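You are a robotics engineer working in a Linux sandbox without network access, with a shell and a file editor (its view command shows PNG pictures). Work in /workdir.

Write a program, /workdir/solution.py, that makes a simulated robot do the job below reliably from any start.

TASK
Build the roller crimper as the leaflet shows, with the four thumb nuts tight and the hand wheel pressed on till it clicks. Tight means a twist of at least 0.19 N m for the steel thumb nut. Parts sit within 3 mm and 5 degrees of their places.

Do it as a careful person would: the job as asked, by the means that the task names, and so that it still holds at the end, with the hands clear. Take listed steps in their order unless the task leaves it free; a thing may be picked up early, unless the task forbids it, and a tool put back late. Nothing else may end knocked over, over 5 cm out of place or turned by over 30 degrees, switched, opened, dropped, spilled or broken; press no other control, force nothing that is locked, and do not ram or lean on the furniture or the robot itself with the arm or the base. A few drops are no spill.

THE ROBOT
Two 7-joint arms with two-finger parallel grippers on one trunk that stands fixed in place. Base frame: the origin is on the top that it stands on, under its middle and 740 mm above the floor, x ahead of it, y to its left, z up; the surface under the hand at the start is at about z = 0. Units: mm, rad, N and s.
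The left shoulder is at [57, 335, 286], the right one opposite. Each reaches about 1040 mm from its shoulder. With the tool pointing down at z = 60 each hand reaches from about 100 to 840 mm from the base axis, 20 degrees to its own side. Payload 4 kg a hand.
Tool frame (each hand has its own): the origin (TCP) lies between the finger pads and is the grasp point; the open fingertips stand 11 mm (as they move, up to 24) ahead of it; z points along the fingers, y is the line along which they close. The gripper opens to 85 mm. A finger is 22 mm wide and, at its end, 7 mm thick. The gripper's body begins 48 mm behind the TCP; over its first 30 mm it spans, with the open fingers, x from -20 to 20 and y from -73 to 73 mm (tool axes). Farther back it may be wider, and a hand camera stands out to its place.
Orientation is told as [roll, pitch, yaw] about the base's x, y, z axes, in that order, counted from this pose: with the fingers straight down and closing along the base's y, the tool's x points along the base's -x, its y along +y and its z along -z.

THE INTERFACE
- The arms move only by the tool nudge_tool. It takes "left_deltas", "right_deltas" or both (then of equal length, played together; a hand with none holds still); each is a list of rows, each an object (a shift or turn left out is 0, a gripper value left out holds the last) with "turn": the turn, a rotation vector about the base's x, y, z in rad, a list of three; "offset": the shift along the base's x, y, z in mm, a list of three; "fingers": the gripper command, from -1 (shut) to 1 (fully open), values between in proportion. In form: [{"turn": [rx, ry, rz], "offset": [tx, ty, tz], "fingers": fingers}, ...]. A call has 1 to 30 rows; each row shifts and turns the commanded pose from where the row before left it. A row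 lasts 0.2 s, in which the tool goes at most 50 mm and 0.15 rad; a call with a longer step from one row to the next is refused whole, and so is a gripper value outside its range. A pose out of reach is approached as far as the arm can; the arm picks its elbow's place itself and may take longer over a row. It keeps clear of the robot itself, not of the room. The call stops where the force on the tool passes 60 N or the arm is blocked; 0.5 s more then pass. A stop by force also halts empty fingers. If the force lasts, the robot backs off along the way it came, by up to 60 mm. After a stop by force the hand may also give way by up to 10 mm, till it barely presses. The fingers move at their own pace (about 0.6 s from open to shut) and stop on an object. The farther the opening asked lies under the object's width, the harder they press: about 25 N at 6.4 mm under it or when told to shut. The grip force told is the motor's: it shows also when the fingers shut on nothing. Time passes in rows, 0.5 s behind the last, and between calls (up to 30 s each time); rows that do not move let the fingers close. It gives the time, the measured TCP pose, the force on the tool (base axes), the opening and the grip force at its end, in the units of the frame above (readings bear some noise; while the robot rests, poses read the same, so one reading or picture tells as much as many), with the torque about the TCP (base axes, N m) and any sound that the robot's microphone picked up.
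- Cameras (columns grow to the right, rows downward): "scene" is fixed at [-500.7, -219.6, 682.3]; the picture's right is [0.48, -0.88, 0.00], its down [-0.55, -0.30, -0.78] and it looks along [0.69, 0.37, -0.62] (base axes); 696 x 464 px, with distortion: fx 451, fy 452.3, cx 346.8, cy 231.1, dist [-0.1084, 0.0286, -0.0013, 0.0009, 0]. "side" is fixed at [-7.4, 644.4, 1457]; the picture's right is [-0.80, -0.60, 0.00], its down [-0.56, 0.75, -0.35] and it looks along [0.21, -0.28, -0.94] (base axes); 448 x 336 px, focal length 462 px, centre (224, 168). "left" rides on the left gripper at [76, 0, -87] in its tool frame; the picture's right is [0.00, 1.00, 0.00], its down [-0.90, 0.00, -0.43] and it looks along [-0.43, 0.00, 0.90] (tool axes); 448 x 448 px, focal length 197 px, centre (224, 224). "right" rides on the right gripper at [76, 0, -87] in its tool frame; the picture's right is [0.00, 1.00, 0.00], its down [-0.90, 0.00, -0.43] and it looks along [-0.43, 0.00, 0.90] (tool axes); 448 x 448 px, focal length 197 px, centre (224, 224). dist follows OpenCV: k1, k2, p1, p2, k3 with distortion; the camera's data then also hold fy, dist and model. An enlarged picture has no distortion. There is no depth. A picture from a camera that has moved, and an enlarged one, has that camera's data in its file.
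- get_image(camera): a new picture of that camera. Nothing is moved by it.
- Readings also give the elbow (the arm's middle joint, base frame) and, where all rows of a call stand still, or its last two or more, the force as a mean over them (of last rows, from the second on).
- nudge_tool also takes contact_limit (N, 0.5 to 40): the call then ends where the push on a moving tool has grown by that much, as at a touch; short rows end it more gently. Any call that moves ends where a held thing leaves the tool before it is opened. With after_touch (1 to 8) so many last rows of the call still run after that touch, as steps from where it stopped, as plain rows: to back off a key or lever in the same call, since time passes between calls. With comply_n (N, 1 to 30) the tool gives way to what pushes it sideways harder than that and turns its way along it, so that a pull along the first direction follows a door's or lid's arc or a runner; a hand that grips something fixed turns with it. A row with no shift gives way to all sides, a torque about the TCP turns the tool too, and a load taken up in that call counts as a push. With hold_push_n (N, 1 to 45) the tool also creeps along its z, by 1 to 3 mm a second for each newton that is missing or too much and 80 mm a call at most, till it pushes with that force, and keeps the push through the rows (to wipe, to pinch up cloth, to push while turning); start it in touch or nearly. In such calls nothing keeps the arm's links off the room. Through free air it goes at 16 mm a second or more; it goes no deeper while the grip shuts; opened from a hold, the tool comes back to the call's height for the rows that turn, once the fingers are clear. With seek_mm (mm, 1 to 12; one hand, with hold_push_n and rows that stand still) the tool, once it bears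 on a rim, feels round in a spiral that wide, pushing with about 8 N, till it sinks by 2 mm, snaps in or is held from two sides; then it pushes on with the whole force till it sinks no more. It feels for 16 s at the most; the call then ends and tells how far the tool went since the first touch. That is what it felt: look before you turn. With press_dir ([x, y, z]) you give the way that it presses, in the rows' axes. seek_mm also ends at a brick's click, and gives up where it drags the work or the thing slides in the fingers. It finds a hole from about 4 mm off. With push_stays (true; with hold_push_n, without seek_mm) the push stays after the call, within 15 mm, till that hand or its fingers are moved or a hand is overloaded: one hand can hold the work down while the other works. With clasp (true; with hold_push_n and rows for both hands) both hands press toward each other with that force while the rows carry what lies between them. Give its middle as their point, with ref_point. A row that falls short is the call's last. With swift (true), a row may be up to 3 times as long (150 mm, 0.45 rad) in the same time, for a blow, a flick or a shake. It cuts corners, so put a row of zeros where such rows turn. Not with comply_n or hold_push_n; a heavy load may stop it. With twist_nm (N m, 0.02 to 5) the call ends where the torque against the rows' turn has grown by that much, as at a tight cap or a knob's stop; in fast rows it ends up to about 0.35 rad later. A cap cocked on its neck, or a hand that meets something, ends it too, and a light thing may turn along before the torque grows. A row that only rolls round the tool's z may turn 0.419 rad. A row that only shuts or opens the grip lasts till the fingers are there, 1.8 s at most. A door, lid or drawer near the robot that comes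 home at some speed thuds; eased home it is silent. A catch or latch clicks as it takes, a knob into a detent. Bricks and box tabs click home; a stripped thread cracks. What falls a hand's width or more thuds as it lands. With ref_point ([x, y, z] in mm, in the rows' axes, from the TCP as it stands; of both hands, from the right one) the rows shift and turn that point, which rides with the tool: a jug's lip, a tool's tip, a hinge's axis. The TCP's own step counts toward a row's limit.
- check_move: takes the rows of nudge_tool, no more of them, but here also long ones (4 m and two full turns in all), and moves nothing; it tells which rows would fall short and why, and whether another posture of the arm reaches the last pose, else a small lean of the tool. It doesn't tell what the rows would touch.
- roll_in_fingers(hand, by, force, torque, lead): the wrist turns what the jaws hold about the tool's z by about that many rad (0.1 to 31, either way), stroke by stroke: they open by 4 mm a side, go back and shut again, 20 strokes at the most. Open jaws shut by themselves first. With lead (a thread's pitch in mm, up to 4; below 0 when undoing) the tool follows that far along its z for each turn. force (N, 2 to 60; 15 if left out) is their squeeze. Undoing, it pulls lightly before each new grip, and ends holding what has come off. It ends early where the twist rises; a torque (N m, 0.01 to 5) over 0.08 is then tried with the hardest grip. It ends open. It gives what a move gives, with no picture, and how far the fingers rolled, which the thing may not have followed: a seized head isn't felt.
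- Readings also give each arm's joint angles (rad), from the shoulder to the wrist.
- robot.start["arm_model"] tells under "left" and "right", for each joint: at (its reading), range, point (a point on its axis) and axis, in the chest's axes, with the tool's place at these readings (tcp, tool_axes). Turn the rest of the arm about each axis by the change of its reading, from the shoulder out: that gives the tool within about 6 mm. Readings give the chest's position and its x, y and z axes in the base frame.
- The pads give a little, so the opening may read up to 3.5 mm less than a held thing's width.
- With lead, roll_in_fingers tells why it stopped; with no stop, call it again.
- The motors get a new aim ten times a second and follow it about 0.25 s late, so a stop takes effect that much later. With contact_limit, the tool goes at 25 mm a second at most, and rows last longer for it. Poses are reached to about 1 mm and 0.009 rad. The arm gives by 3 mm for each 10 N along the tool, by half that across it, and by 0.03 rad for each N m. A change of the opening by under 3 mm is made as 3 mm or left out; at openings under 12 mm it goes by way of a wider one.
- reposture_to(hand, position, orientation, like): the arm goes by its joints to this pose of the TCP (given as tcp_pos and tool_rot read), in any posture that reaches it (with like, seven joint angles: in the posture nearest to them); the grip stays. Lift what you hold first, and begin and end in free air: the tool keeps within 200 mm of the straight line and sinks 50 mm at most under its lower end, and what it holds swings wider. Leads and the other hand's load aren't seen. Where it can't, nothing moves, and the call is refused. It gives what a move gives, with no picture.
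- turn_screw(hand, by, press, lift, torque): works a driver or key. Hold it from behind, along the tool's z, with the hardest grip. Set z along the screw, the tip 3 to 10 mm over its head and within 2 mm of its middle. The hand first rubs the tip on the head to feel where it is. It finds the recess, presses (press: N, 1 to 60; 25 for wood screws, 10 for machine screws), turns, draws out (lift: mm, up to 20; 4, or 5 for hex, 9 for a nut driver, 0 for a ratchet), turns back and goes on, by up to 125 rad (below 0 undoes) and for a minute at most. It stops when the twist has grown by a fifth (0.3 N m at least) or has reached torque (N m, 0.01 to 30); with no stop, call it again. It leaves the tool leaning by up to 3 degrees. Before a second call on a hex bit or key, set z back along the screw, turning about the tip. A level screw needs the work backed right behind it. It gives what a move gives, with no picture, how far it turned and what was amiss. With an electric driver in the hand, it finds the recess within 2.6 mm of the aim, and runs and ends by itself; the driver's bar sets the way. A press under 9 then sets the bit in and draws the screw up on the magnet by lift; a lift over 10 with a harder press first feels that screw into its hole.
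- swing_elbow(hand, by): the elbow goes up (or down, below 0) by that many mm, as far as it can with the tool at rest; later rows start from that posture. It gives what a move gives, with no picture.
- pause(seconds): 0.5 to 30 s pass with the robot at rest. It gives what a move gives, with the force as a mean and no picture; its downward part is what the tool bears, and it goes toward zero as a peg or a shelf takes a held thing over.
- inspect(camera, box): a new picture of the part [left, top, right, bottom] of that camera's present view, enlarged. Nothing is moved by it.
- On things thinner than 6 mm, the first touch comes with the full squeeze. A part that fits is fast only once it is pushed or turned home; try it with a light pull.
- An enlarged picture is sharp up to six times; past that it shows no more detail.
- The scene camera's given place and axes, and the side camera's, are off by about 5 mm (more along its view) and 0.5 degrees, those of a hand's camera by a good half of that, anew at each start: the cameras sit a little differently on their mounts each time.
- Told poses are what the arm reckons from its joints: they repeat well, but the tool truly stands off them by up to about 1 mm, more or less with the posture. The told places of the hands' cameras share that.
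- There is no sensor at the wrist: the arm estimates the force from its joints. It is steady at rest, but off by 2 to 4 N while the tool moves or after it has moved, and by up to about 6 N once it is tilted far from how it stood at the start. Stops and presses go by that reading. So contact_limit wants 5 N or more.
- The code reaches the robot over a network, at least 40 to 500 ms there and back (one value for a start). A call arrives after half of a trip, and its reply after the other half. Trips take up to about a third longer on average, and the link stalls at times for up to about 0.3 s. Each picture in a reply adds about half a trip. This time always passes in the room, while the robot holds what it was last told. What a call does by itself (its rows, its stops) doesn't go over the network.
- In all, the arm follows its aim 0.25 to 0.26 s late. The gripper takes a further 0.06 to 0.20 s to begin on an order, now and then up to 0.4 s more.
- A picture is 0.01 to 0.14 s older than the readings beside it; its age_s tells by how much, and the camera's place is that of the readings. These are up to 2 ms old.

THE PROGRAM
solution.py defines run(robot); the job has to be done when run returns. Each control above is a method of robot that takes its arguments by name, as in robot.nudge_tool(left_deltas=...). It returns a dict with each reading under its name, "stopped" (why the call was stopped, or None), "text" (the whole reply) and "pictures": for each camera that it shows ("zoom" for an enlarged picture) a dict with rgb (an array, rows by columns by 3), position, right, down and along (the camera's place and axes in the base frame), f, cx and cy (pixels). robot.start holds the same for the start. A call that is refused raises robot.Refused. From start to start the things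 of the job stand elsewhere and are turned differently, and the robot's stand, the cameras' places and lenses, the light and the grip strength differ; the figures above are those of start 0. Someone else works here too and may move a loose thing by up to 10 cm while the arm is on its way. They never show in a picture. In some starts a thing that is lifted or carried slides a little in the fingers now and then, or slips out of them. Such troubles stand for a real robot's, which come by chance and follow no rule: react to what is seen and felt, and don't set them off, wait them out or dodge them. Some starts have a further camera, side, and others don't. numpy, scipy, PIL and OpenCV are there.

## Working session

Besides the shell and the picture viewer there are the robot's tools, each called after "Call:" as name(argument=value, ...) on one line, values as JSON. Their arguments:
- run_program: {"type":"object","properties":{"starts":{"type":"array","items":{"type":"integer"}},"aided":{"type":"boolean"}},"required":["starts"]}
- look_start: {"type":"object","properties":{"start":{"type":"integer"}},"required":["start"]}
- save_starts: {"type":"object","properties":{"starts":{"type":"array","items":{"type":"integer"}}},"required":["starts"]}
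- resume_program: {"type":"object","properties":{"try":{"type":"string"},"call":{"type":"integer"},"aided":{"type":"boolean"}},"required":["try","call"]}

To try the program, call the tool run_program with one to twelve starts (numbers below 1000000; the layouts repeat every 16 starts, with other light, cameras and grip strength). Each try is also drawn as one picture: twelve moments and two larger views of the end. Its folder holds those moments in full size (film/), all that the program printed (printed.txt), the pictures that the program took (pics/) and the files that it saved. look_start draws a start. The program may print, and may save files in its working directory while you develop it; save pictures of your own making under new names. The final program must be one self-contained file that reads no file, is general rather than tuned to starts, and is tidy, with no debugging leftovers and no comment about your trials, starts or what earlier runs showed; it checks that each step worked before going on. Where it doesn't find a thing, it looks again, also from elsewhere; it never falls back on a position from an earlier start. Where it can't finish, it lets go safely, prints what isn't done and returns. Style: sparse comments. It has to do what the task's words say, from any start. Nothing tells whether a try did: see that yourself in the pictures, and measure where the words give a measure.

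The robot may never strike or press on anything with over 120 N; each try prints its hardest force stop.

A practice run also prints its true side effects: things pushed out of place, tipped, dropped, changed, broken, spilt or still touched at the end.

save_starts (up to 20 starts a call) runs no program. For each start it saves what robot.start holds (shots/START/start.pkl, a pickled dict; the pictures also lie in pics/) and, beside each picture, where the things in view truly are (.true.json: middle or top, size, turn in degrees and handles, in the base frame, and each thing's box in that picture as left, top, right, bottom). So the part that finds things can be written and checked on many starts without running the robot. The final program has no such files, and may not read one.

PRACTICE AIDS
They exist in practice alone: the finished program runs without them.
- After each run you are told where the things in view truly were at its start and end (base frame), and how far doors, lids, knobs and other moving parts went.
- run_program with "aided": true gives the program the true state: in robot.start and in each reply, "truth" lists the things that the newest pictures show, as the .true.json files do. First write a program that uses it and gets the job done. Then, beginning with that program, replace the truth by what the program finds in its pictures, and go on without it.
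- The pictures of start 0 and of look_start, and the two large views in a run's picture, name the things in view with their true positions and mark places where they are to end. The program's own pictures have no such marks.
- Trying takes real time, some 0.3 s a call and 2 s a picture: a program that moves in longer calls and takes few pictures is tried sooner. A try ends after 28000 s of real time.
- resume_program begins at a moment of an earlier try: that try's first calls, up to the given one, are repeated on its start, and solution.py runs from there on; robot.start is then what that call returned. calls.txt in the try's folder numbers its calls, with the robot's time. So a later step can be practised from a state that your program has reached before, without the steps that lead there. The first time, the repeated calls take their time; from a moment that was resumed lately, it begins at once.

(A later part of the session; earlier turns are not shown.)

```bash
cd /workdir && cat src/50_arm.py src/60_bench.py
```

```text
# ---------------------------------------------------------------- one arm

class Arm:
    """pose is where the tool is, aim is where it was last told to be."""

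    def __init__(self, robot, side):
        self.robot, self.side = robot, side
        self.mount = np.eye(4)
        self.part, self.grasp, self.span = None, None, 0
        self.read(robot.start)
        self.aim = self.pose

    def read(self, reply):
        def value(name):
            return np.array(reply[f'{self.side}_{name}'], float)
        self.pose = pose(value('tcp_pos'), Rotation.from_euler('xyz', value('tool_rot')).as_matrix()) @ DOWN
        self.q, self.elbow = value('joint angles') * JOINT_SIGNS[self.side], value('elbow')
        self.width, self.force = float(value('grip_width')), value('wrist_force')
        self.reply = reply

    @property
    def held(self):
        """The pose of the held part."""
        return self.pose @ self.grasp

    def use(self, control, **arguments):
        self.read(getattr(self.robot, control)(hand=self.side, **arguments))
        self.aim = self.pose

    def reposture(self, T):
        """Goes to a pose in the plain elbow-up posture that the planning assumes."""
        self.use('reposture_to', position=T[:3, 3].tolist(),
                 orientation=Rotation.from_matrix((T @ DOWN)[:3, :3]).as_euler('xyz').tolist(),
                 like=(joints(self.side, T) * JOINT_SIGNS[self.side]).tolist())

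    def rows(self, poses):
        return [{'offset': (B[:3, 3] - A[:3, 3]).tolist(), 'turn': rotvec(B @ inv(A)).tolist()}
                for A, B in zip([self.aim, *poses], poses)]

    def play(self, poses, width=None, **options):
        """Runs through these poses; False if the arm was stopped or fell short."""
        for i in range(0, len(poses), 30):
            rows = self.rows(poses[i:i + 30])
            if width is not None:
                rows[0]['fingers'] = float(np.clip(width / 42.5 - 1, -1, 1))
            self.read(self.robot.nudge_tool(**{f'{self.side}_deltas': rows}, **options))
            self.aim = poses[i + len(rows) - 1]
            if self.reply['stopped']:
                self.aim = self.pose
                tell(self, 'STOP')  #dbg
            if self.part and (self.width < self.span - 5 or 'left the tool' in (self.reply['stopped'] or '')):
                part, self.part = self.part, None
                raise Astray(f'the {part.kind.name} slipped out of the fingers', self.held[:3, 3])
            apart, angle = gap(self.aim, self.pose)
            if apart > 3 or angle > .03 or 'hold_push_n' in options:
                self.aim = self.pose
            if self.reply['stopped'] or apart > 8:
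                return False
        return True

    def line(self, goal, step=30., rest=0, **options):
        apart, angle = gap(self.aim, goal)
        n = int(max(apart / step, angle / min(.12, step / 100))) + 1
        return self.play([blend(self.aim, goal, (i + 1) / n) for i in range(n)] + [goal] * rest, **options)

    def nudge(self, offset):
        """Shifts the aim; gives how far the tool itself went that way."""
        start = self.pose
        self.line(shift(*offset) @ self.aim, 2)
        return (self.pose - start)[:3, 3] @ unit(offset)

    def push(self, force, direction, rows=6, **options):
        self.play([self.aim] * rows, hold_push_n=force, press_dir=list(map(float, direction)), **options)

    def grip(self, width):
        self.play([self.aim], width)

    def let_go(self, spare):
        part, self.part = self.part, None
        self.grip(self.span + spare)
        return part

    def load(self):
        return moved(self.grasp, self.part.kind.solids()) if self.part else []

    def solids(self):
        return moved(self.pose, gripper(self.width) + self.load()) + links(self.side, self.elbow, self.pose)

    def picture(self, points=None):
        """A picture of the hand's camera, enlarged to just hold these points."""
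        if points is None:
            return self.robot.get_image(camera=self.side)['pictures'][self.side]
        local = carry(inv(self.pose @ LENS @ self.mount), points)
        uv = np.clip(PIXELS / 2 + FOCAL * local[:, :2] / np.maximum(local[:, 2:], 1), 0, PIXELS)
        half = np.clip(np.ptp(uv, axis=0).max() / 2, 38, PIXELS / 2)
        middle = np.clip((uv.min(0) + uv.max(0)) / 2, half, PIXELS - half)
        frame = [int(round(c)) for c in np.r_[middle - half, middle + half]]
        return self.robot.inspect(camera=self.side, box=frame)['pictures']['zoom']


def perch(side, azimuth, radius=310, height=340, roll=0.):
    out = turn(azimuth * EZ) @ shift(radius, 0, height)
    return shift(*SHOULDERS[side][:2]) @ out @ turn((np.pi + roll) * EZ) @ DOWN


def facing(side, point, roll=0.):
    """The tool upright at a point, its camera turned by roll from the side away from the arm's base."""
    x, y = (point - SHOULDERS[side])[:2]
    return perch(side, np.arctan2(y, x), np.hypot(x, y), point[2], roll)


def clearance(side, postures, shape, obstacles):
    """The least gap between the obstacles and the arm in these postures; shape holds the hand's beads."""
    spheres, k = [], np.linspace(0, 1, 8)[:, None]
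    for q in postures:
        elbow, T = chain(side, q)
        wrist = T[:3, 3] - WRIST * T[:3, 2]
        arm = np.r_[elbow + .6 * k * (SHOULDERS[side] - elbow), elbow + k * (wrist - elbow)]
        spheres += [np.c_[carry(T, shape[:, :3]), shape[:, 3]], np.c_[arm, np.r_[75 - 20 * k, 75 - 27 * k]]]
    return spacing(obstacles, np.vstack(spheres))


def route(side, start, goal, shape, obstacles, seed, margin=22):
    """Tool poses, a row apart, of a free way between two poses; None if there is none."""
    ends = [joints(side, start), joints(side, goal)]
    if ends[0] is None or not in_reach(ends[1]):
        return None
    room = [min(clearance(side, [q], shape, obstacles) - 3, margin) for q in ends]
    poses = [shift(z=rise) @ T @ shift(z=-back) for T in (start, goal)
             for rise, back in ((50, 0), (110, 0), (190, 0), (280, 0), (0, 80), (60, 80), (0, 160))]
    dice, low, high = np.random.default_rng(seed), np.minimum(*ends), np.maximum(*ends)
    for radius in np.r_[dice.uniform(150, 600, 70), dice.uniform(130, 230, 30)]:
        q = dice.uniform(low, high)
        poses.append(perch(side, q[0] + dice.normal(0, .3), radius, dice.uniform(180, 450), dice.normal(0, .3) - q[6]))
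    vias = [q for q in (joints(side, T) for T in poses) if in_reach(q)]
    nodes = np.array(ends + [q for q in vias if clearance(side, [q], shape, obstacles) >= margin])
    lengths = norm((nodes[:, None] - nodes) * [450, 450, 0, 350, 300, 300, 150], axis=2) + 40
    free = set()

    def between(i, j, step):
        return np.linspace(nodes[i], nodes[j], int(lengths[i, j] / step) + 2)[1:]

    for _ in range(1500):
        before = dijkstra(lengths, indices=0, return_predecessors=True)[1]
        if before[1] < 0:
            break
        path = [1]
        while path[0]:
            path.insert(0, before[path[0]])
        for i, j in zip(path, path[1:]):
            need, postures = min([margin] + [room[k] for k in (i, j) if k < 2]), between(i, j, 25)
            middle_first = sorted(range(len(postures)), key=lambda k: (k + 1) % 6 * 99 + abs(k - len(postures) / 2))
            if (i, j) in free or all(clearance(side, [postures[k]], shape, obstacles) >= need for k in middle_first):
                free.add((i, j))
            else:
                lengths[i, j] = lengths[j, i] = 0
                break
        else:
            rows = [start]
            for i, j in zip(path, path[1:]):
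                fine = [chain(side, q)[1] for q in between(i, j, 6)]
                for T, after in zip(fine, fine[1:]):
                    apart, angle = gap(rows[-1], after)
                    if apart > 42 or angle > .135:
                        rows.append(T)
                rows += [fine[-1]] * 2
            return rows[1:]
    return None


# ---------------------------------------------------------------- moving about the bench

def wall(y):
    return box((0, y + 500, 0), (2000, 500, 2000))


class Bench:
    """What is known about the table, and how the arms get about on it."""
    HEADROOM = box((0, 0, -50), (2000, 2000, 105))

    def __init__(self, robot):
        self.robot = robot
        self.arms = [Arm(robot, side) for side in SHOULDERS]
        self.tints = {}
        self.plate, self.edges = None, None
        self.fixtures, self.walls = POST + column('left') + column('right'), []
        self.loose, self.fitted, self.cradles = [], [], {}
        self.perches = {side: [] for side in SHOULDERS}
        self.setbacks = 0

    def other(self, arm):
        return self.arms[arm is self.arms[0]]

    def built(self):
        pegs = [] if self.plate is None else moved(self.plate, PEGS)
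        return pegs + [solid for part in self.fitted for solid in part.solids()]

    def scenery(self, but=None):
        return self.fixtures + self.built() + [s for part in self.loose if part is not but for s in part.solids()]

    def stands(self):
        """The plate itself and the cradles."""
        cradles = {part.kind: part.cradle() for part in self.loose if part.kind.cradled}
        solids = [cradle.solids()[0] for cradle in {**cradles, **self.cradles}.values() if cradle.score > SURE]
        return moved(self.plate, [SLAB]) + [(T, half + (3, 4, 0), 0) for T, half, _ in solids]

    def view(self, camera, picture, of_load=False):
        blind = list(self.fixtures)
        for arm in self.arms:
            own = moved(arm.pose, fingers(arm.width) + ([] if of_load else arm.load()))
            blind += own if arm.side == camera else arm.solids()
        blind = [s for s in blind if distance([s], np.array([picture['position']]))[0] > 0]
        mounts = {arm.side: arm.mount for arm in self.arms}
        view = View(picture, self.tints.get(camera), mounts.get(camera, np.eye(4)), blind)
        self.tints[camera] = view.table
        return view

    def look(self, arm, solids=(), margin=0., of_load=False):
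        """A view of the hand's camera, enlarged to hold these solids."""
        points = np.vstack([hull_points(solid, margin) for solid in solids]) if solids else None
        return self.view(arm.side, arm.picture(points), of_load)

    def room(self, arm, poses, width, obstacles):
        postures = [joints(arm.side, T) for T in poses]
        if not all(map(in_reach, postures)):
            return -np.inf
        return clearance(arm.side, postures, hand(round(width)), obstacles + self.walls)

    def way(self, arm, goal, alone=False):
        """A free route, if possible with a wide berth for the other arm, as the robot itself insists on that."""
        other = [] if alone else self.other(arm).solids()
        shape, obstacles = beads(gripper(arm.width) + arm.load()), self.scenery() + self.walls + [self.HEADROOM]
        widest = np.clip(self.room(arm, [arm.aim, goal], arm.width, other) - 25, 0, 35) if other else 0
        for berth in sorted({widest, 0}, reverse=True):
            grown = [(T, half + berth, radius and radius + berth) for T, half, radius in other]
            rows = route(arm.side, arm.aim, goal, shape, obstacles + grown, self.setbacks)
            if rows:
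                return rows
        return None

    def room_from_shoulder(self, arm, poses):
        """How far the arm stays from where the other one rises."""
        shoulder = SHOULDERS[self.other(arm).side]
        return self.room(arm, poses, 40, [rod(shoulder, shoulder + 400 * EZ, 55)])

    def unwind(self, arm):
        """Undoes a twist between the shoulder's first and third joints, with the upper arm upright."""
        spots = [T for T in self.perches[arm.side] if joints(arm.side, T)[1] < .1 and abs(joints(arm.side, T)[0]) < 1.7
                 and self.room(arm, [T], 85, self.other(arm).solids()) > 60]
        for T in sorted(spots, key=lambda T: gap(T, arm.pose)[0])[:6:2]:
            rows = self.way(arm, T)
            if rows and arm.play(rows):
                print('unwind', arm.side, arm.q)  #dbg
                with suppress(self.robot.Refused):
                    return arm.reposture(T)

    def go(self, arm, goal, width=None):
        if abs(arm.q[2]) > 1:
            self.unwind(arm)
        start, rows = arm.aim, self.way(arm, goal)
        if not rows:
            raise Trouble(f'the {arm.side} arm finds no free way')
        if not arm.play(rows, width):
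            print('held up', arm.q, joints(arm.side, goal), arm.pose[:3, 3], goal[:3, 3]); tell(arm, 'why')  #dbg
            reached = np.argmin([np.dot(gap(T, arm.pose), (1, 300)) for T in rows])
            arm.line(rows[reached - 3] if reached > 2 else start)
            raise Trouble(f'the {arm.side} arm was held up on its way')
        if norm(arm.elbow - chain(arm.side, joints(arm.side, goal))[0]) > 80:
            arm.use('swing_elbow', by=150)

    def travel(self, arm, goal, width=None, then=()):
        """Goes to a pose by a free way; the other arm makes room for that and for the poses in then."""
        rows = self.way(arm, goal, alone=True) or []
        self.park(self.other(arm), self.reaching(arm, [arm.pose, *rows[::4], goal, *then]))
        self.go(arm, goal, width)

    def look_from(self, arm, T, solids=(), margin=0.):
        """A view from this pose, or None if the arm does not get there."""
        try:
            self.travel(arm, T, 85)
        except Trouble as trouble:
            print(f'Looking from elsewhere: {trouble}.')
            self.setbacks += 1
            return None
        return self.look(arm, solids, margin)

    @contextmanager
    def visit(self, arm, above, goal, width=None):
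        """Brings the hand to a pose above its goal, and back there afterwards whatever has happened."""
        self.travel(arm, above, width, [goal])
        try:
            yield
        finally:
            arm.line(pose(above[:3, 3], arm.aim[:3, :3]), 25)

    def park(self, arm, busy):
        """Takes an idle arm well away from the solids in busy."""
        def room(T):
            return clearance(arm.side, [joints(arm.side, T)], hand(85), busy)

        here = room(arm.pose) if joints(arm.side, arm.pose) is not None else 0
        if here < 110:
            options = [(.05 * gap(T, arm.pose)[0] - min(room(T), 200), T) for T in self.perches[arm.side]]
            for _, T in sorted(options, key=lambda option: option[0])[:6]:
                if room(T) > here + 10 and self.way(arm, T):
                    return self.go(arm, T)

    def reaching(self, arm, poses):
        """The solids of this arm at these tool poses."""
        return [solid for T in poses if joints(arm.side, T) is not None for solid in
                moved(T, gripper(40)) + links(arm.side, chain(arm.side, joints(arm.side, T))[0], T)]

    def overview(self):
        """More and more views of the table, the later ones from high above whatever may stand on it."""
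        views = [self.view(camera, picture) for camera, picture in self.robot.start['pictures'].items()]
        for arm in self.arms:
            arm.line(shift(z=max(390 - arm.pose[2, 3], 0)) @ arm.aim, 45)
            x, y = (arm.pose[:3, 3] - SHOULDERS[arm.side])[:2]
            arm.reposture(perch(arm.side, np.arctan2(y, x), 340, 390))
        yield views
        self.walls = [box((0, 0, 0), (2000, 2000, 290))]
        for azimuth, roll, arm in itertools.product((0, .6, -.6), (1.5, -1.5), self.arms):
            T = perch(arm.side, azimuth, 420, 390, roll)
            view = self.way(arm, T) and self.look_from(arm, T)
            if view:
                views.append(view)
                yield views

    def get_bearings(self):
        for views in self.overview():
            plate = find_plate(views)
            leaflet = None if plate is None else find_leaflet(views, plate)
            if leaflet is not None:
                break
        else:
            raise Trouble('the base plate and the leaflet are not found')
        self.plate = plate
        self.edges = low, high = find_table(views, plate)
        high[1] = min(high[1], (inv(plate) @ leaflet)[1, 3] + LEAFLET_DEPTH)
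        self.fixtures += leaflet_solids(leaflet)
        self.walls = moved(plate, [wall(high[1] - 10), box((low[0] - 600, 0, 0), (500, 2000, 2000)),
                                   box((high[0] + 600, 0, 0), (500, 2000, 2000)),
                                   box((0, low[1] - 650, 0), (2000, 500, 2000))])
        for arm in self.arms:
            perches = [perch(arm.side, a, radius) for a in np.arange(-2.7, 2.8, .3) for radius in (280, 440, 600)]
            self.perches[arm.side] = [T for T in perches if self.room(arm, [T], 85, self.scenery()) > 35]
        return views

    def calibrate(self, arm):
        """Measures the plate's pose and the seat of this hand's camera from three sides."""
        for height in (205, 220, 235, 250):
            poses = [facing(arm.side, carry(self.plate, (0, -10, height)), roll) for roll in (-1.7, 0, 1.7)]
            views = list(filter(None, (self.look_from(arm, T, moved(self.plate, [SLAB]), 5) for T in poses)))
            if len(views) < 3:
                continue
            plate, mount, share = calibrate(views, self.plate)
            print('calibrate', arm.side, round(share, 2))  #dbg
            if share > .6:
                self.plate, arm.mount = plate, mount
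                return
            plate = find_plate(views + [self.look(arm)])
            self.plate = self.plate if plate is None else plate
        raise Trouble('the base plate cannot be measured')
```

```bash
cd /workdir && cat src/10_base.py src/20_parts.py
```

```text
"""Builds the roller crimper of the leaflet with two arms and their hand cameras.

Poses are 4 x 4 matrices in mm. The plate's frame has its origin on the table under the middle of
the four studs, x toward the hand wheel's end and y toward the leaflet.
"""
import itertools
from collections import namedtuple
from contextlib import contextmanager, suppress
from dataclasses import dataclass
from functools import cached_property, lru_cache

import cv2
import numpy as np
from scipy.sparse.csgraph import dijkstra
from scipy.spatial.transform import Rotation

inv = np.linalg.inv
norm = np.linalg.norm
EX, EY, EZ = np.eye(3)
CLOCK = np.arange(12) * np.pi / 6


class Trouble(Exception):
    """A step did not work."""


class Astray(Trouble):
    """A part is not where it should be; place is where it was last."""

    def __init__(self, message, place):
        super().__init__(message)
        self.place = place


class Lost(Trouble):
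    """A part is nowhere to be seen, or out of reach."""


# ---------------------------------------------------------------- geometry

def pose(p=(0, 0, 0), R=np.eye(3)):
    T = np.eye(4)
    T[:3, :3], T[:3, 3] = R, p
    return T


def shift(x=0., y=0., z=0.):
    return pose((x, y, z))


def turn(vector):
    return pose(R=cv2.Rodrigues(np.array(vector, float))[0])


def twist(x):
    return pose(x[:3]) @ turn(x[3:])


def rotvec(T):
    return Rotation.from_matrix(T[:3, :3]).as_rotvec()


def carry(T, points):
    return np.asarray(points, float) @ T[:3, :3].T + T[:3, 3]


def unit(v):
    return v / np.maximum(norm(v, axis=-1, keepdims=True), 1e-9)


def ramp(v, low, high):
    return np.clip((v - low) / (high - low), 0, 1)


def about(point, T):
    """The motion T with its turn taken about a point."""
    return pose(point) @ T @ pose(-np.asarray(point))


def gap(A, B):
    """Distance and angle between two poses."""
    return norm(A[:3, 3] - B[:3, 3]), norm(rotvec(A @ inv(B)))


def blend(A, B, k):
    R = turn(k * rotvec(B @ inv(A)))[:3, :3] @ A[:3, :3]
    return pose(A[:3, 3] + k * (B[:3, 3] - A[:3, 3]), R)


def grid(*axes):
    return np.stack(np.meshgrid(*axes, indexing='ij'), -1).reshape(-1, len(axes)).astype(float)


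# A solid is (pose, half sizes, radius of the edges along its z): a box or a cylinder.

def box(centre, half, radius=0.):
    return pose(centre), np.array(half, float), radius


def rod(a, b, radius):
    a, b = np.array(a, float), np.array(b, float)
    z = unit(b - a)
    x = unit(np.cross(EY if abs(z[1]) < .9 else EX, z))
    T = pose((a + b) / 2, np.column_stack([x, np.cross(z, x), z]))
    return T, np.array([radius, radius, norm(b - a) / 2]), radius


def moved(T, solids):
    return [(T @ S, half, radius) for S, half, radius in solids]


def depths(local, half, radius):
    """Signed distances to a solid of points in its own frame."""
    x, y, z = np.moveaxis(np.abs(local) - half, -1, 0)
    x, y = x + radius, y + radius
    side = np.sqrt(np.maximum(x, 0) ** 2 + np.maximum(y, 0) ** 2) + np.minimum(np.maximum(x, y), 0) - radius
    return np.sqrt(np.maximum(side, 0) ** 2 + np.maximum(z, 0) ** 2) + np.minimum(np.maximum(side, z), 0)


def distance(solids, points):
    """Signed distance from each point to the nearest solid."""
    return np.min([depths((points - T[:3, 3]) @ T[:3, :3], half, radius) for T, half, radius in solids], 0)


def hidden(solids, eye, points, grow=0.):
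    """Which points have a solid between them and the eye."""
    out = np.zeros(len(points), bool)
    for T, half, radius in solids:
        o, d = (eye - T[:3, 3]) @ T[:3, :3], (points - eye) @ T[:3, :3] + 1e-9
        a, b = (-half - grow - o) / d, (half + grow - o) / d
        near, far = np.minimum(a, b), np.maximum(a, b)
        near, far = np.maximum(near.max(1), 0), np.minimum(far.min(1), 1)
        hit = near < far
        if radius:
            k = np.clip(-(d[:, :2] @ o[:2]) / (d[:, :2] ** 2).sum(1), near, far)
            hit &= norm(o[:2] + k[:, None] * d[:, :2], axis=1) < radius + grow
        out |= hit
    return out


def at_height(ray, z):
    """Where a line of sight (origin, direction) is at this height."""
    origin, way = ray
    return origin + np.multiply.outer((z - origin[2]) / way[2], way)


def hull_points(solid, grow=0.):
    T, half, radius = solid
    if not radius:
        return carry(T, grid(*[(-h, h) for h in half + grow]))
    angles, r, h = np.arange(16) * np.pi / 8, radius + grow, half[2] + grow
    return carry(T, [(r * np.cos(a), r * np.sin(a), z) for a in angles for z in (-h, h)])


def beads(solids):
    """Spheres (x, y, z, r) that fill the solids."""
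    out = []
    for T, half, radius in solids:
        r = radius if radius and half[2] > radius / 3 else min(half.min(), 14)
        spans = np.maximum(half - r, 0)
        points = grid(*[np.linspace(-s, s, int(np.ceil(2 * s / max(r, 6) - .15)) + 1) if s > 1 else [0]
                        for s in spans])
        out.append(np.c_[carry(T, points), np.full(len(points), r)])
    return np.vstack(out)


def spacing(solids, spheres, T=np.eye(4)):
    """The least gap between the solids and the spheres, these carried by T."""
    frames, halves, radii = (np.array(column) for column in zip(*solids))
    points, sizes = carry(T, spheres[:, :3]), spheres[:, 3]
    middle = points.mean(0)
    bounds = depths(np.einsum('ni,nij->nj', middle - frames[:, :3, 3], frames[:, :3, :3]), halves, radii)
    bounds -= (norm(points - middle, axis=1) + sizes).max()
    low, high = (points - sizes[:, None]).min(0), (points + sizes[:, None]).max(0)
    outside = np.abs(frames[:, :3, 3] - (low + high) / 2) - (high - low) / 2 - \
        np.einsum('nij,nj->ni', np.abs(frames[:, :3, :3]), halves)
    bounds, least = np.maximum(bounds, outside.max(1)), np.inf
    for i in np.argsort(bounds):
        if bounds[i] >= least:
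            break
        least = min(least, (depths((points - frames[i, :3, 3]) @ frames[i, :3, :3], halves[i], radii[i]) - sizes).min())
    return least


# ---------------------------------------------------------------- the robot's build

DOWN = pose(R=np.diag([-1., 1, -1]))
UPPER_ARM, FOREARM, WRIST = 420.8, 314.3, 309.5
SHOULDERS = {'left': np.array([60, 330, 285.8]), 'right': np.array([60, -330, 285.8])}
JOINT_SIGNS = {'left': np.array([-1, 1, 1, 1, 1, 1, 1]), 'right': np.array([1, 1, -1, 1, -1, 1, -1])}
JOINT_LIMITS = np.array([2.95, 2.1, 3, 2.47, 2, 1.98, 2.8])
LENS = pose((76.4, 0, -86.8), np.column_stack([EY, unit(np.array([-.9028, 0, -.43])),
                                               unit(np.array([-.43, 0, .9028]))]))
FOCAL, PIXELS = 196.6, 448
POST = [rod((0, 0, 0), (0, 0, 92), 49), box((-18, 0, 101), (96, 31, 14)), rod((-82, 0, 88), (-82, 0, 128), 33),
        rod((0, 0, 110), (-170, 0, 730), 19), rod((-168, 0, 720), (-168, 0, 890), 23),
        box((-130, 0, 850), (70, 110, 65))]


def column(side):
    x, y, z = SHOULDERS[side]
    return [rod((x, y, 0), (x, y, z + 45), 47), box((x - 40, y, 45), (18, 30, 45))]


def fingertip(width):
    """How far the fingertips stand ahead of the TCP."""
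    return np.interp(width, [0, 17, 30, 42, 53, 64, 75, 85], [24, 24.3, 23.6, 22.4, 20.6, 18.1, 14.8, 11])


def fingers(width):
    tip, w = fingertip(width), width / 2
    solids = [box((0, 0, -76), (20, 42, 28))]
    for s in (-1, 1):
        solids += [box((0, s * (w + 3.5), tip - 19), (11, 3.5, 19)), box((0, s * (w + 8), tip - 25), (9, 5.5, 19)),
                   box((0, s * (w + 16), tip - 52), (14, 16, 11)),
                   box((0, s * (46 + .13 * width), -68), (14, 19, 24))]
        root, end = np.array([0, 13.2 * s, -77.5]), np.array([0, s * (w + 7.7), tip - 44.5])
        solids.append((pose((root + end) / 2, np.column_stack([EX, np.cross(unit(end - root), EX), unit(end - root)])),
                       np.array([19.5, 6, norm(end - root) / 2 + 6]), 0))
    return solids


def gripper(width):
    return fingers(width) + [
        rod((0, 0, -102), (0, 0, -178), 38), box((-42, 0, -101), (13, 13, 19)), box((80, 0, -99), (19, 14, 19)),
        box((52, 0, -114), (16, 9, 9)), rod((0, 0, -140), (0, 0, -355), 46), box((52, 0, -172), (28, 46, 24))]


@lru_cache(None)
def hand(width, corners=False):
    """The gripper as spheres, and as points at the corners of its fingers."""
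    points = np.vstack([hull_points(solid) for solid in fingers(width)[1:]])
    return np.r_[beads(gripper(width)), np.c_[points, np.zeros(len(points))][:None if corners else 0]]


def joints(side, T):
    """Joint angles for a tool pose with the elbow up, or None out of reach."""
    w = T[:3, 3] - WRIST * T[:3, 2] - SHOULDERS[side]
    bend = (w @ w - UPPER_ARM ** 2 - FOREARM ** 2) / (2 * UPPER_ARM * FOREARM)
    if abs(bend) > .95:
        return None
    q1, q4 = np.arctan2(w[1], w[0]), np.arccos(bend)
    q2 = np.arctan2(norm(w[:2]), w[2]) - np.arctan2(FOREARM * np.sin(q4), UPPER_ARM + FOREARM * bend)
    M = inv(turn(q1 * EZ) @ turn((q2 + q4) * EY)) @ T
    s = 1 if M[0, 2] >= 0 else -1
    return np.array([q1, q2, 0, q4, np.arctan2(s * M[1, 2], s * M[0, 2]), s * np.arccos(np.clip(M[2, 2], -1, 1)),
                     np.arctan2(-s * M[2, 1], s * M[2, 0])])


def in_reach(q):
    return q is not None and (np.abs(q) <= JOINT_LIMITS).all()


def chain(side, q):
    """Elbow and tool pose at these joint angles."""
    A = pose(SHOULDERS[side]) @ turn(q[0] * EZ) @ turn(q[1] * EY) @ turn(q[2] * EZ) @ shift(z=UPPER_ARM)
    B = A @ turn(q[3] * EY) @ shift(z=FOREARM) @ turn(q[4] * EZ) @ turn(q[5] * EY)
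    return A[:3, 3], B @ turn((q[6] + np.pi) * EZ) @ shift(z=WRIST)


def links(side, elbow, T):
    wrist = T[:3, 3] - WRIST * T[:3, 2]
    return [rod(SHOULDERS[side], elbow + 45 * unit(elbow - SHOULDERS[side]), 55), rod(elbow, wrist, 50)]


# ---------------------------------------------------------------- the kit

PLATE_TOP, STUD_TOP, PIN_TOP, STUB_END = 10., 122., 24., 156.
STUDS = [(x, y) for x in (-122, 122) for y in (-25, 25)]
PINS = [(-70, -54), (70, -54), (-50, 45), (50, 45)]
TABLETOP = box((0, 0, -50), (2000, 2000, 50))
SLAB = box((0, 0, PLATE_TOP / 2), (145, 75, PLATE_TOP / 2))
PEGS = [rod((x, y, 0), (x, y, top), 3) for places, top in ((STUDS, STUD_TOP), (PINS, PIN_TOP)) for x, y in places]
MARKS = [rod((x, -62, 0), (x, -62, PLATE_TOP), 8) for x in (-30, 0, 30)]
LEAFLET_SIZE, LEAFLET_SLOPE, LEAFLET_DEPTH = (420, 297), np.radians(60), 240
TILTS = (0, .1, -.1, .2, -.2, .3, -.3, .4, -.4, .6, -.6, .8, -.8)


@dataclass(frozen=True)
class Kind:
    """A kind of part, about its middle: x is the length or the lying axis, z is up as it is fitted.

    rest is the height of its middle as it is laid out; bite is how far the fingertips go below its top.
    """
    name: str
    count: int
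    form: str
    size: tuple
    colour: str
    rest: float
    bite: float
    holes: tuple = ()
    bore: float = 3.6
    grooves: tuple = ()

    @property
    def half(self):
        return np.array(self.size) / 2

    @property
    def axis(self):
        return EZ if self.form == 'ring' else EX

    @property
    def cradled(self):
        return self.form in ('roller', 'wheel')

    def solids(self):
        if self.form == 'bar':
            return [box((0, 0, 0), self.half)]
        return [rod(a * self.axis, b * self.axis, r) for a, b, r in self.sections()]

    def symmetries(self):
        count = 18 if self.form == 'ring' else 1 if self is DRIVE or self is WHEEL else 2
        return [turn(2 * np.pi * i / count * EZ) for i in range(count)]

    def depth(self, direction, start=0.):
        """How far its surface is from its middle, or from start, in one of its own directions."""
        k = np.arange(0, 120, .1)
        return k[np.argmax(distance(self.solids(), start + k[:, None] * direction) > -.01)]

    def face(self, up):
        """Of its own directions that can point up while it rests, the nearest to this one."""
        if self.form == 'bar':
            return np.sign(up) * (np.arange(3) == np.abs(up).argmax())
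        along = up @ self.axis
        return np.sign(along) * self.axis if abs(along) > .7 else unit(up - along * self.axis)

    def turns(self, up):
        """How many quarter turns in the hand set it the right way up, when this direction points up."""
        x, y, z = self.face(up)
        if self.cradled:
            return int(abs(x) > .5)
        return 0 if z > .5 else 2 if z < -.5 or (abs(y) > .5 and self.size[0] > 70) else 1

    def laid(self, T, level=0., up=None):
        """The pose nearest to T in which it rests on a level."""
        up = self.face(T[2, :3] if up is None else up)
        now = T[:3, :3] @ up
        R = turn(np.arccos(np.clip(now[2], -1, 1)) * unit(np.cross(now, EZ))) @ pose(R=T[:3, :3])
        return shift(*T[:2, 3], level + self.depth(-up)) @ R

    def tidy(self, T):
        """The same pose, with a roller or wheel spun about its axis till its z points up."""
        return T @ turn(-np.arctan2(T[2, 1], T[2, 2]) * EX) if self.cradled and abs(T[2, 0]) < .9 else T

    def outline(self, eye):
        return part_outline(self, eye)

    def sections(self):
        """The cylinders of a round part as (from, to, radius), the main one first."""
        x, y, z = self.half
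        if self is NUT:
            return [(-3.4, z, y), (-z, 0, 7.8)]
        if self.form != 'roller':
            return [(-x, x, y)]
        shaft = [(x, 136, 5), (136, 145, 8), (145, STUB_END, 5)] if self.colour == 'gold' else [(x, 136, 5)]
        return [(-x, x, y), (-136, -x, 5)] + shaft


LOWER = Kind('lower bearing block', 2, 'bar', (70, 18, 26), 'black', 13, 12.5, (-25, 25), grooves=(1,))
DOUBLE = Kind('double bearing block', 2, 'bar', (70, 18, 30), 'white', 15, 11.5, (-25, 25), grooves=(1, -1))
CAP = Kind('bearing cap', 2, 'bar', (70, 18, 28), 'red', 14, 10.5, (-25, 25), grooves=(-1,))
TABLE = Kind('feed table', 1, 'bar', (200, 36, 40), 'wood', 20, 12, (-70, 70), 4.4)
STOP = Kind('depth stop', 1, 'bar', (160, 18, 52), 'blue', 26, 16, (-50, 50), 4.6)
BUSH = Kind('spring bush', 4, 'ring', (16, 16, 16), 'yellow', 8, 13, (0,))
NUT = Kind('thumb nut', 4, 'ring', (25, 25, 14), 'steel', 7, 11.5, (0,), 3.3)
PLAIN = Kind('plain roller', 1, 'roller', (220, 30.5, 30.5), 'steel', 23.3, 23)
DRIVE = Kind('drive roller', 1, 'roller', (220, 30.5, 30.5), 'gold', 23.3, 23)
WHEEL = Kind('hand wheel', 1, 'wheel', (23.6, 46.2, 46.2), 'black', 30.3, 33)
CRADLE = Kind('roller cradle', 2, 'bar', (158, 34, 14), 'wood', 7, 0)
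SADDLE = Kind('wheel cradle', 1, 'bar', (32, 42, 14), 'wood', 7, 0)


def block_seats(z):
    return [shift(x, 0, PLATE_TOP + z) @ turn(np.pi / 2 * EZ) for x in (-122, 122)]


def ring_seats(z):
    return [shift(x, y, PLATE_TOP + z) for x, y in STUDS]


# The leaflet's steps in their order, with the seats in the plate's frame.
SEATS = {LOWER: block_seats(13), PLAIN: [shift(z=PLATE_TOP + 26)], DOUBLE: block_seats(41),
         DRIVE: [shift(z=PLATE_TOP + 56)], CAP: block_seats(70), BUSH: ring_seats(92), NUT: ring_seats(107),
         WHEEL: [shift(156, 0, PLATE_TOP + 56)], TABLE: [shift(0, -54, PLATE_TOP + 20)],
         STOP: [shift(0, 45, PLATE_TOP + 26)]}


@dataclass(eq=False)
class Part:
    kind: Kind
    pose: np.ndarray
    score: float = 1.
    askew: bool = False

    @property
    def upright(self):
        return not self.askew and not self.kind.turns(self.pose[2, :3])

    def solids(self):
        return moved(self.pose, self.kind.solids())

    def cradle(self):
        kind = SADDLE if self.kind is WHEEL else CRADLE
        return Part(kind, kind.laid(self.pose, 0, EZ))

    def overlaps(self, other):
        if gap(self.pose, other.pose)[0] > self.kind.half[0] + other.kind.half[0] + 20:
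            return False
        return spacing(self.solids()[:1], beads(other.solids()[:1])) < -1


def closing_lines(kind, up):
    """Directions in the part's frame along which the fingers could close on it."""
    if kind.form == 'bar':
        lines = [*np.eye(3), *-np.eye(3)]
    else:
        along = abs(up @ kind.axis)
        side = unit(np.cross(up, kind.axis)) if along < .99 else EY
        count = 24 if along > .7 else 2
        lines = [carry(turn(2 * np.pi * i / count * kind.axis), side) for i in range(count)] + [kind.axis, -kind.axis]
    return [y for y in lines if kind.depth(y) < 36 and abs(y @ up) < .72]


PADS = grid((-10, -7, -3.5, 0, 3.5, 7, 10), (-.5, .5), np.arange(-33, -2, 3))


def pinches(kind, tip, width):
    """Whether both pads bear on the part, with the fingertips at this pose in its frame."""
    gaps = distance(kind.solids(), carry(tip, PADS * [1, width, 1])).reshape(7, 2, -1)
    return gaps.min() > -1 and (gaps[1:-1].min((0, 2)) < .5).all()


def grasps(part):
    """Ways to hold a part: (tool pose in its frame, width, cost, whether it serves to lift, turn or drag it)."""
    kind, up = part.kind, part.pose[2, :3]
    for y in closing_lines(kind, up):
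        z = unit(up - y * (y @ up))
        x = np.cross(y, z)
        frame, options = pose(R=np.column_stack([x, y, z])), []
        long = bool(kind.size[0] > 60 and abs(x[0]) > .5)
        end = kind.half[0] + (13 if kind.form == 'roller' else -12)
        for along in [0, 6, -6, 12, -12] + [24, -24] * long + [end, -end] * (long and kind.size[0] > 100):
            centre = along * (EX if long else x)
            width, top = 2 * kind.depth(y, centre * long), kind.depth(z, centre * long)
            low = -3 if part.askew else max(top - (kind.bite if part.upright else 22), 2.5 - top)
            for tilt, level in itertools.product(TILTS, {low, max(low, -3), max(low, top - 7)}):
                s, c = np.sin(tilt), np.cos(tilt)
                tip = pose(centre) @ frame @ shift(-16 * s * c, 0, level + 11 * abs(s))
                cost = 3 * abs(tilt) + .25 * (level - low) + min(abs(along) * (.2 if long else .4), 15)
                options.append((tip, tilt, width, cost, 'drag' if abs(along) > 40 else 'lift'))
        for tilt in (.82, .97, 1.12, -.6, -.75):
            side, s, c = np.sign(tilt), np.sin(abs(tilt)), np.cos(tilt)
            if not part.askew and kind.turns(side * x) < kind.turns(up):
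                tip = shift(side * (11 * c - min(kind.depth(x) - 2, 12)), 0, 11 * s - min(kind.depth(z) - 2, 12))
                options.append((frame @ tip, tilt, 2 * kind.depth(y), 3 * min(abs(tilt - .9), abs(tilt + .7)), 'turn'))
        for tip, tilt, width, cost, use in options:
            tip = tip @ DOWN @ turn(tilt * EY)
            if pinches(kind, tip, width):
                yield tip @ shift(z=-fingertip(width)), width, cost + 2 * (width > 60) + 4 * abs(y @ up), use


def rough_grasps(part):
    """Leaning grasps, good enough to drag a part that lies close against something."""
    kind, body = part.kind, np.vstack([hull_points(solid) for solid in part.solids()])
    if kind.form == 'ring' and not part.upright and part.pose[2, 3] < 15:
        for yaw, tilt, back in itertools.product(np.arange(24) * np.pi / 12, (.45, -.45), (0, 3)):
            tip = shift(*part.pose[:2, 3]) @ turn(yaw * EZ) @ shift(back * np.sign(tilt), 0, 6.5)
            width = np.ptp(body @ tip[:3, 1])
            yield inv(part.pose) @ tip @ DOWN @ turn(tilt * EY) @ shift(z=-fingertip(width)), width, 15 + back, 'drag'
    if kind.form == 'bar' and not part.askew and abs(part.pose[2, 0]) < .5:
        top, heading = body[:, 2].max(), np.arctan2(part.pose[1, 0], part.pose[0, 0])
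        for yaw, along, roll, tilt in itertools.product((0, np.pi), (-1, 0, 1), (.2, -.2, .35, -.35, .5, -.5),
                                                        (0, .3, -.3)):
            tip = shift(*part.pose[:2, 3], top - 8) @ turn((heading + yaw) * EZ) @ shift(along * (kind.half[0] - 12))
            across, extra = np.ptp(body @ tip[:3, 1]), 8 * np.sin(roll)
            width = across * np.cos(roll) + abs(extra)
            tip = tip @ turn(roll * EX) @ shift(y=extra / 2) @ DOWN @ turn(tilt * EY)
            yield inv(part.pose) @ tip @ shift(z=-fingertip(width)), width, 13 + 10 * abs(roll) + 3 * abs(tilt), 'drag'
```

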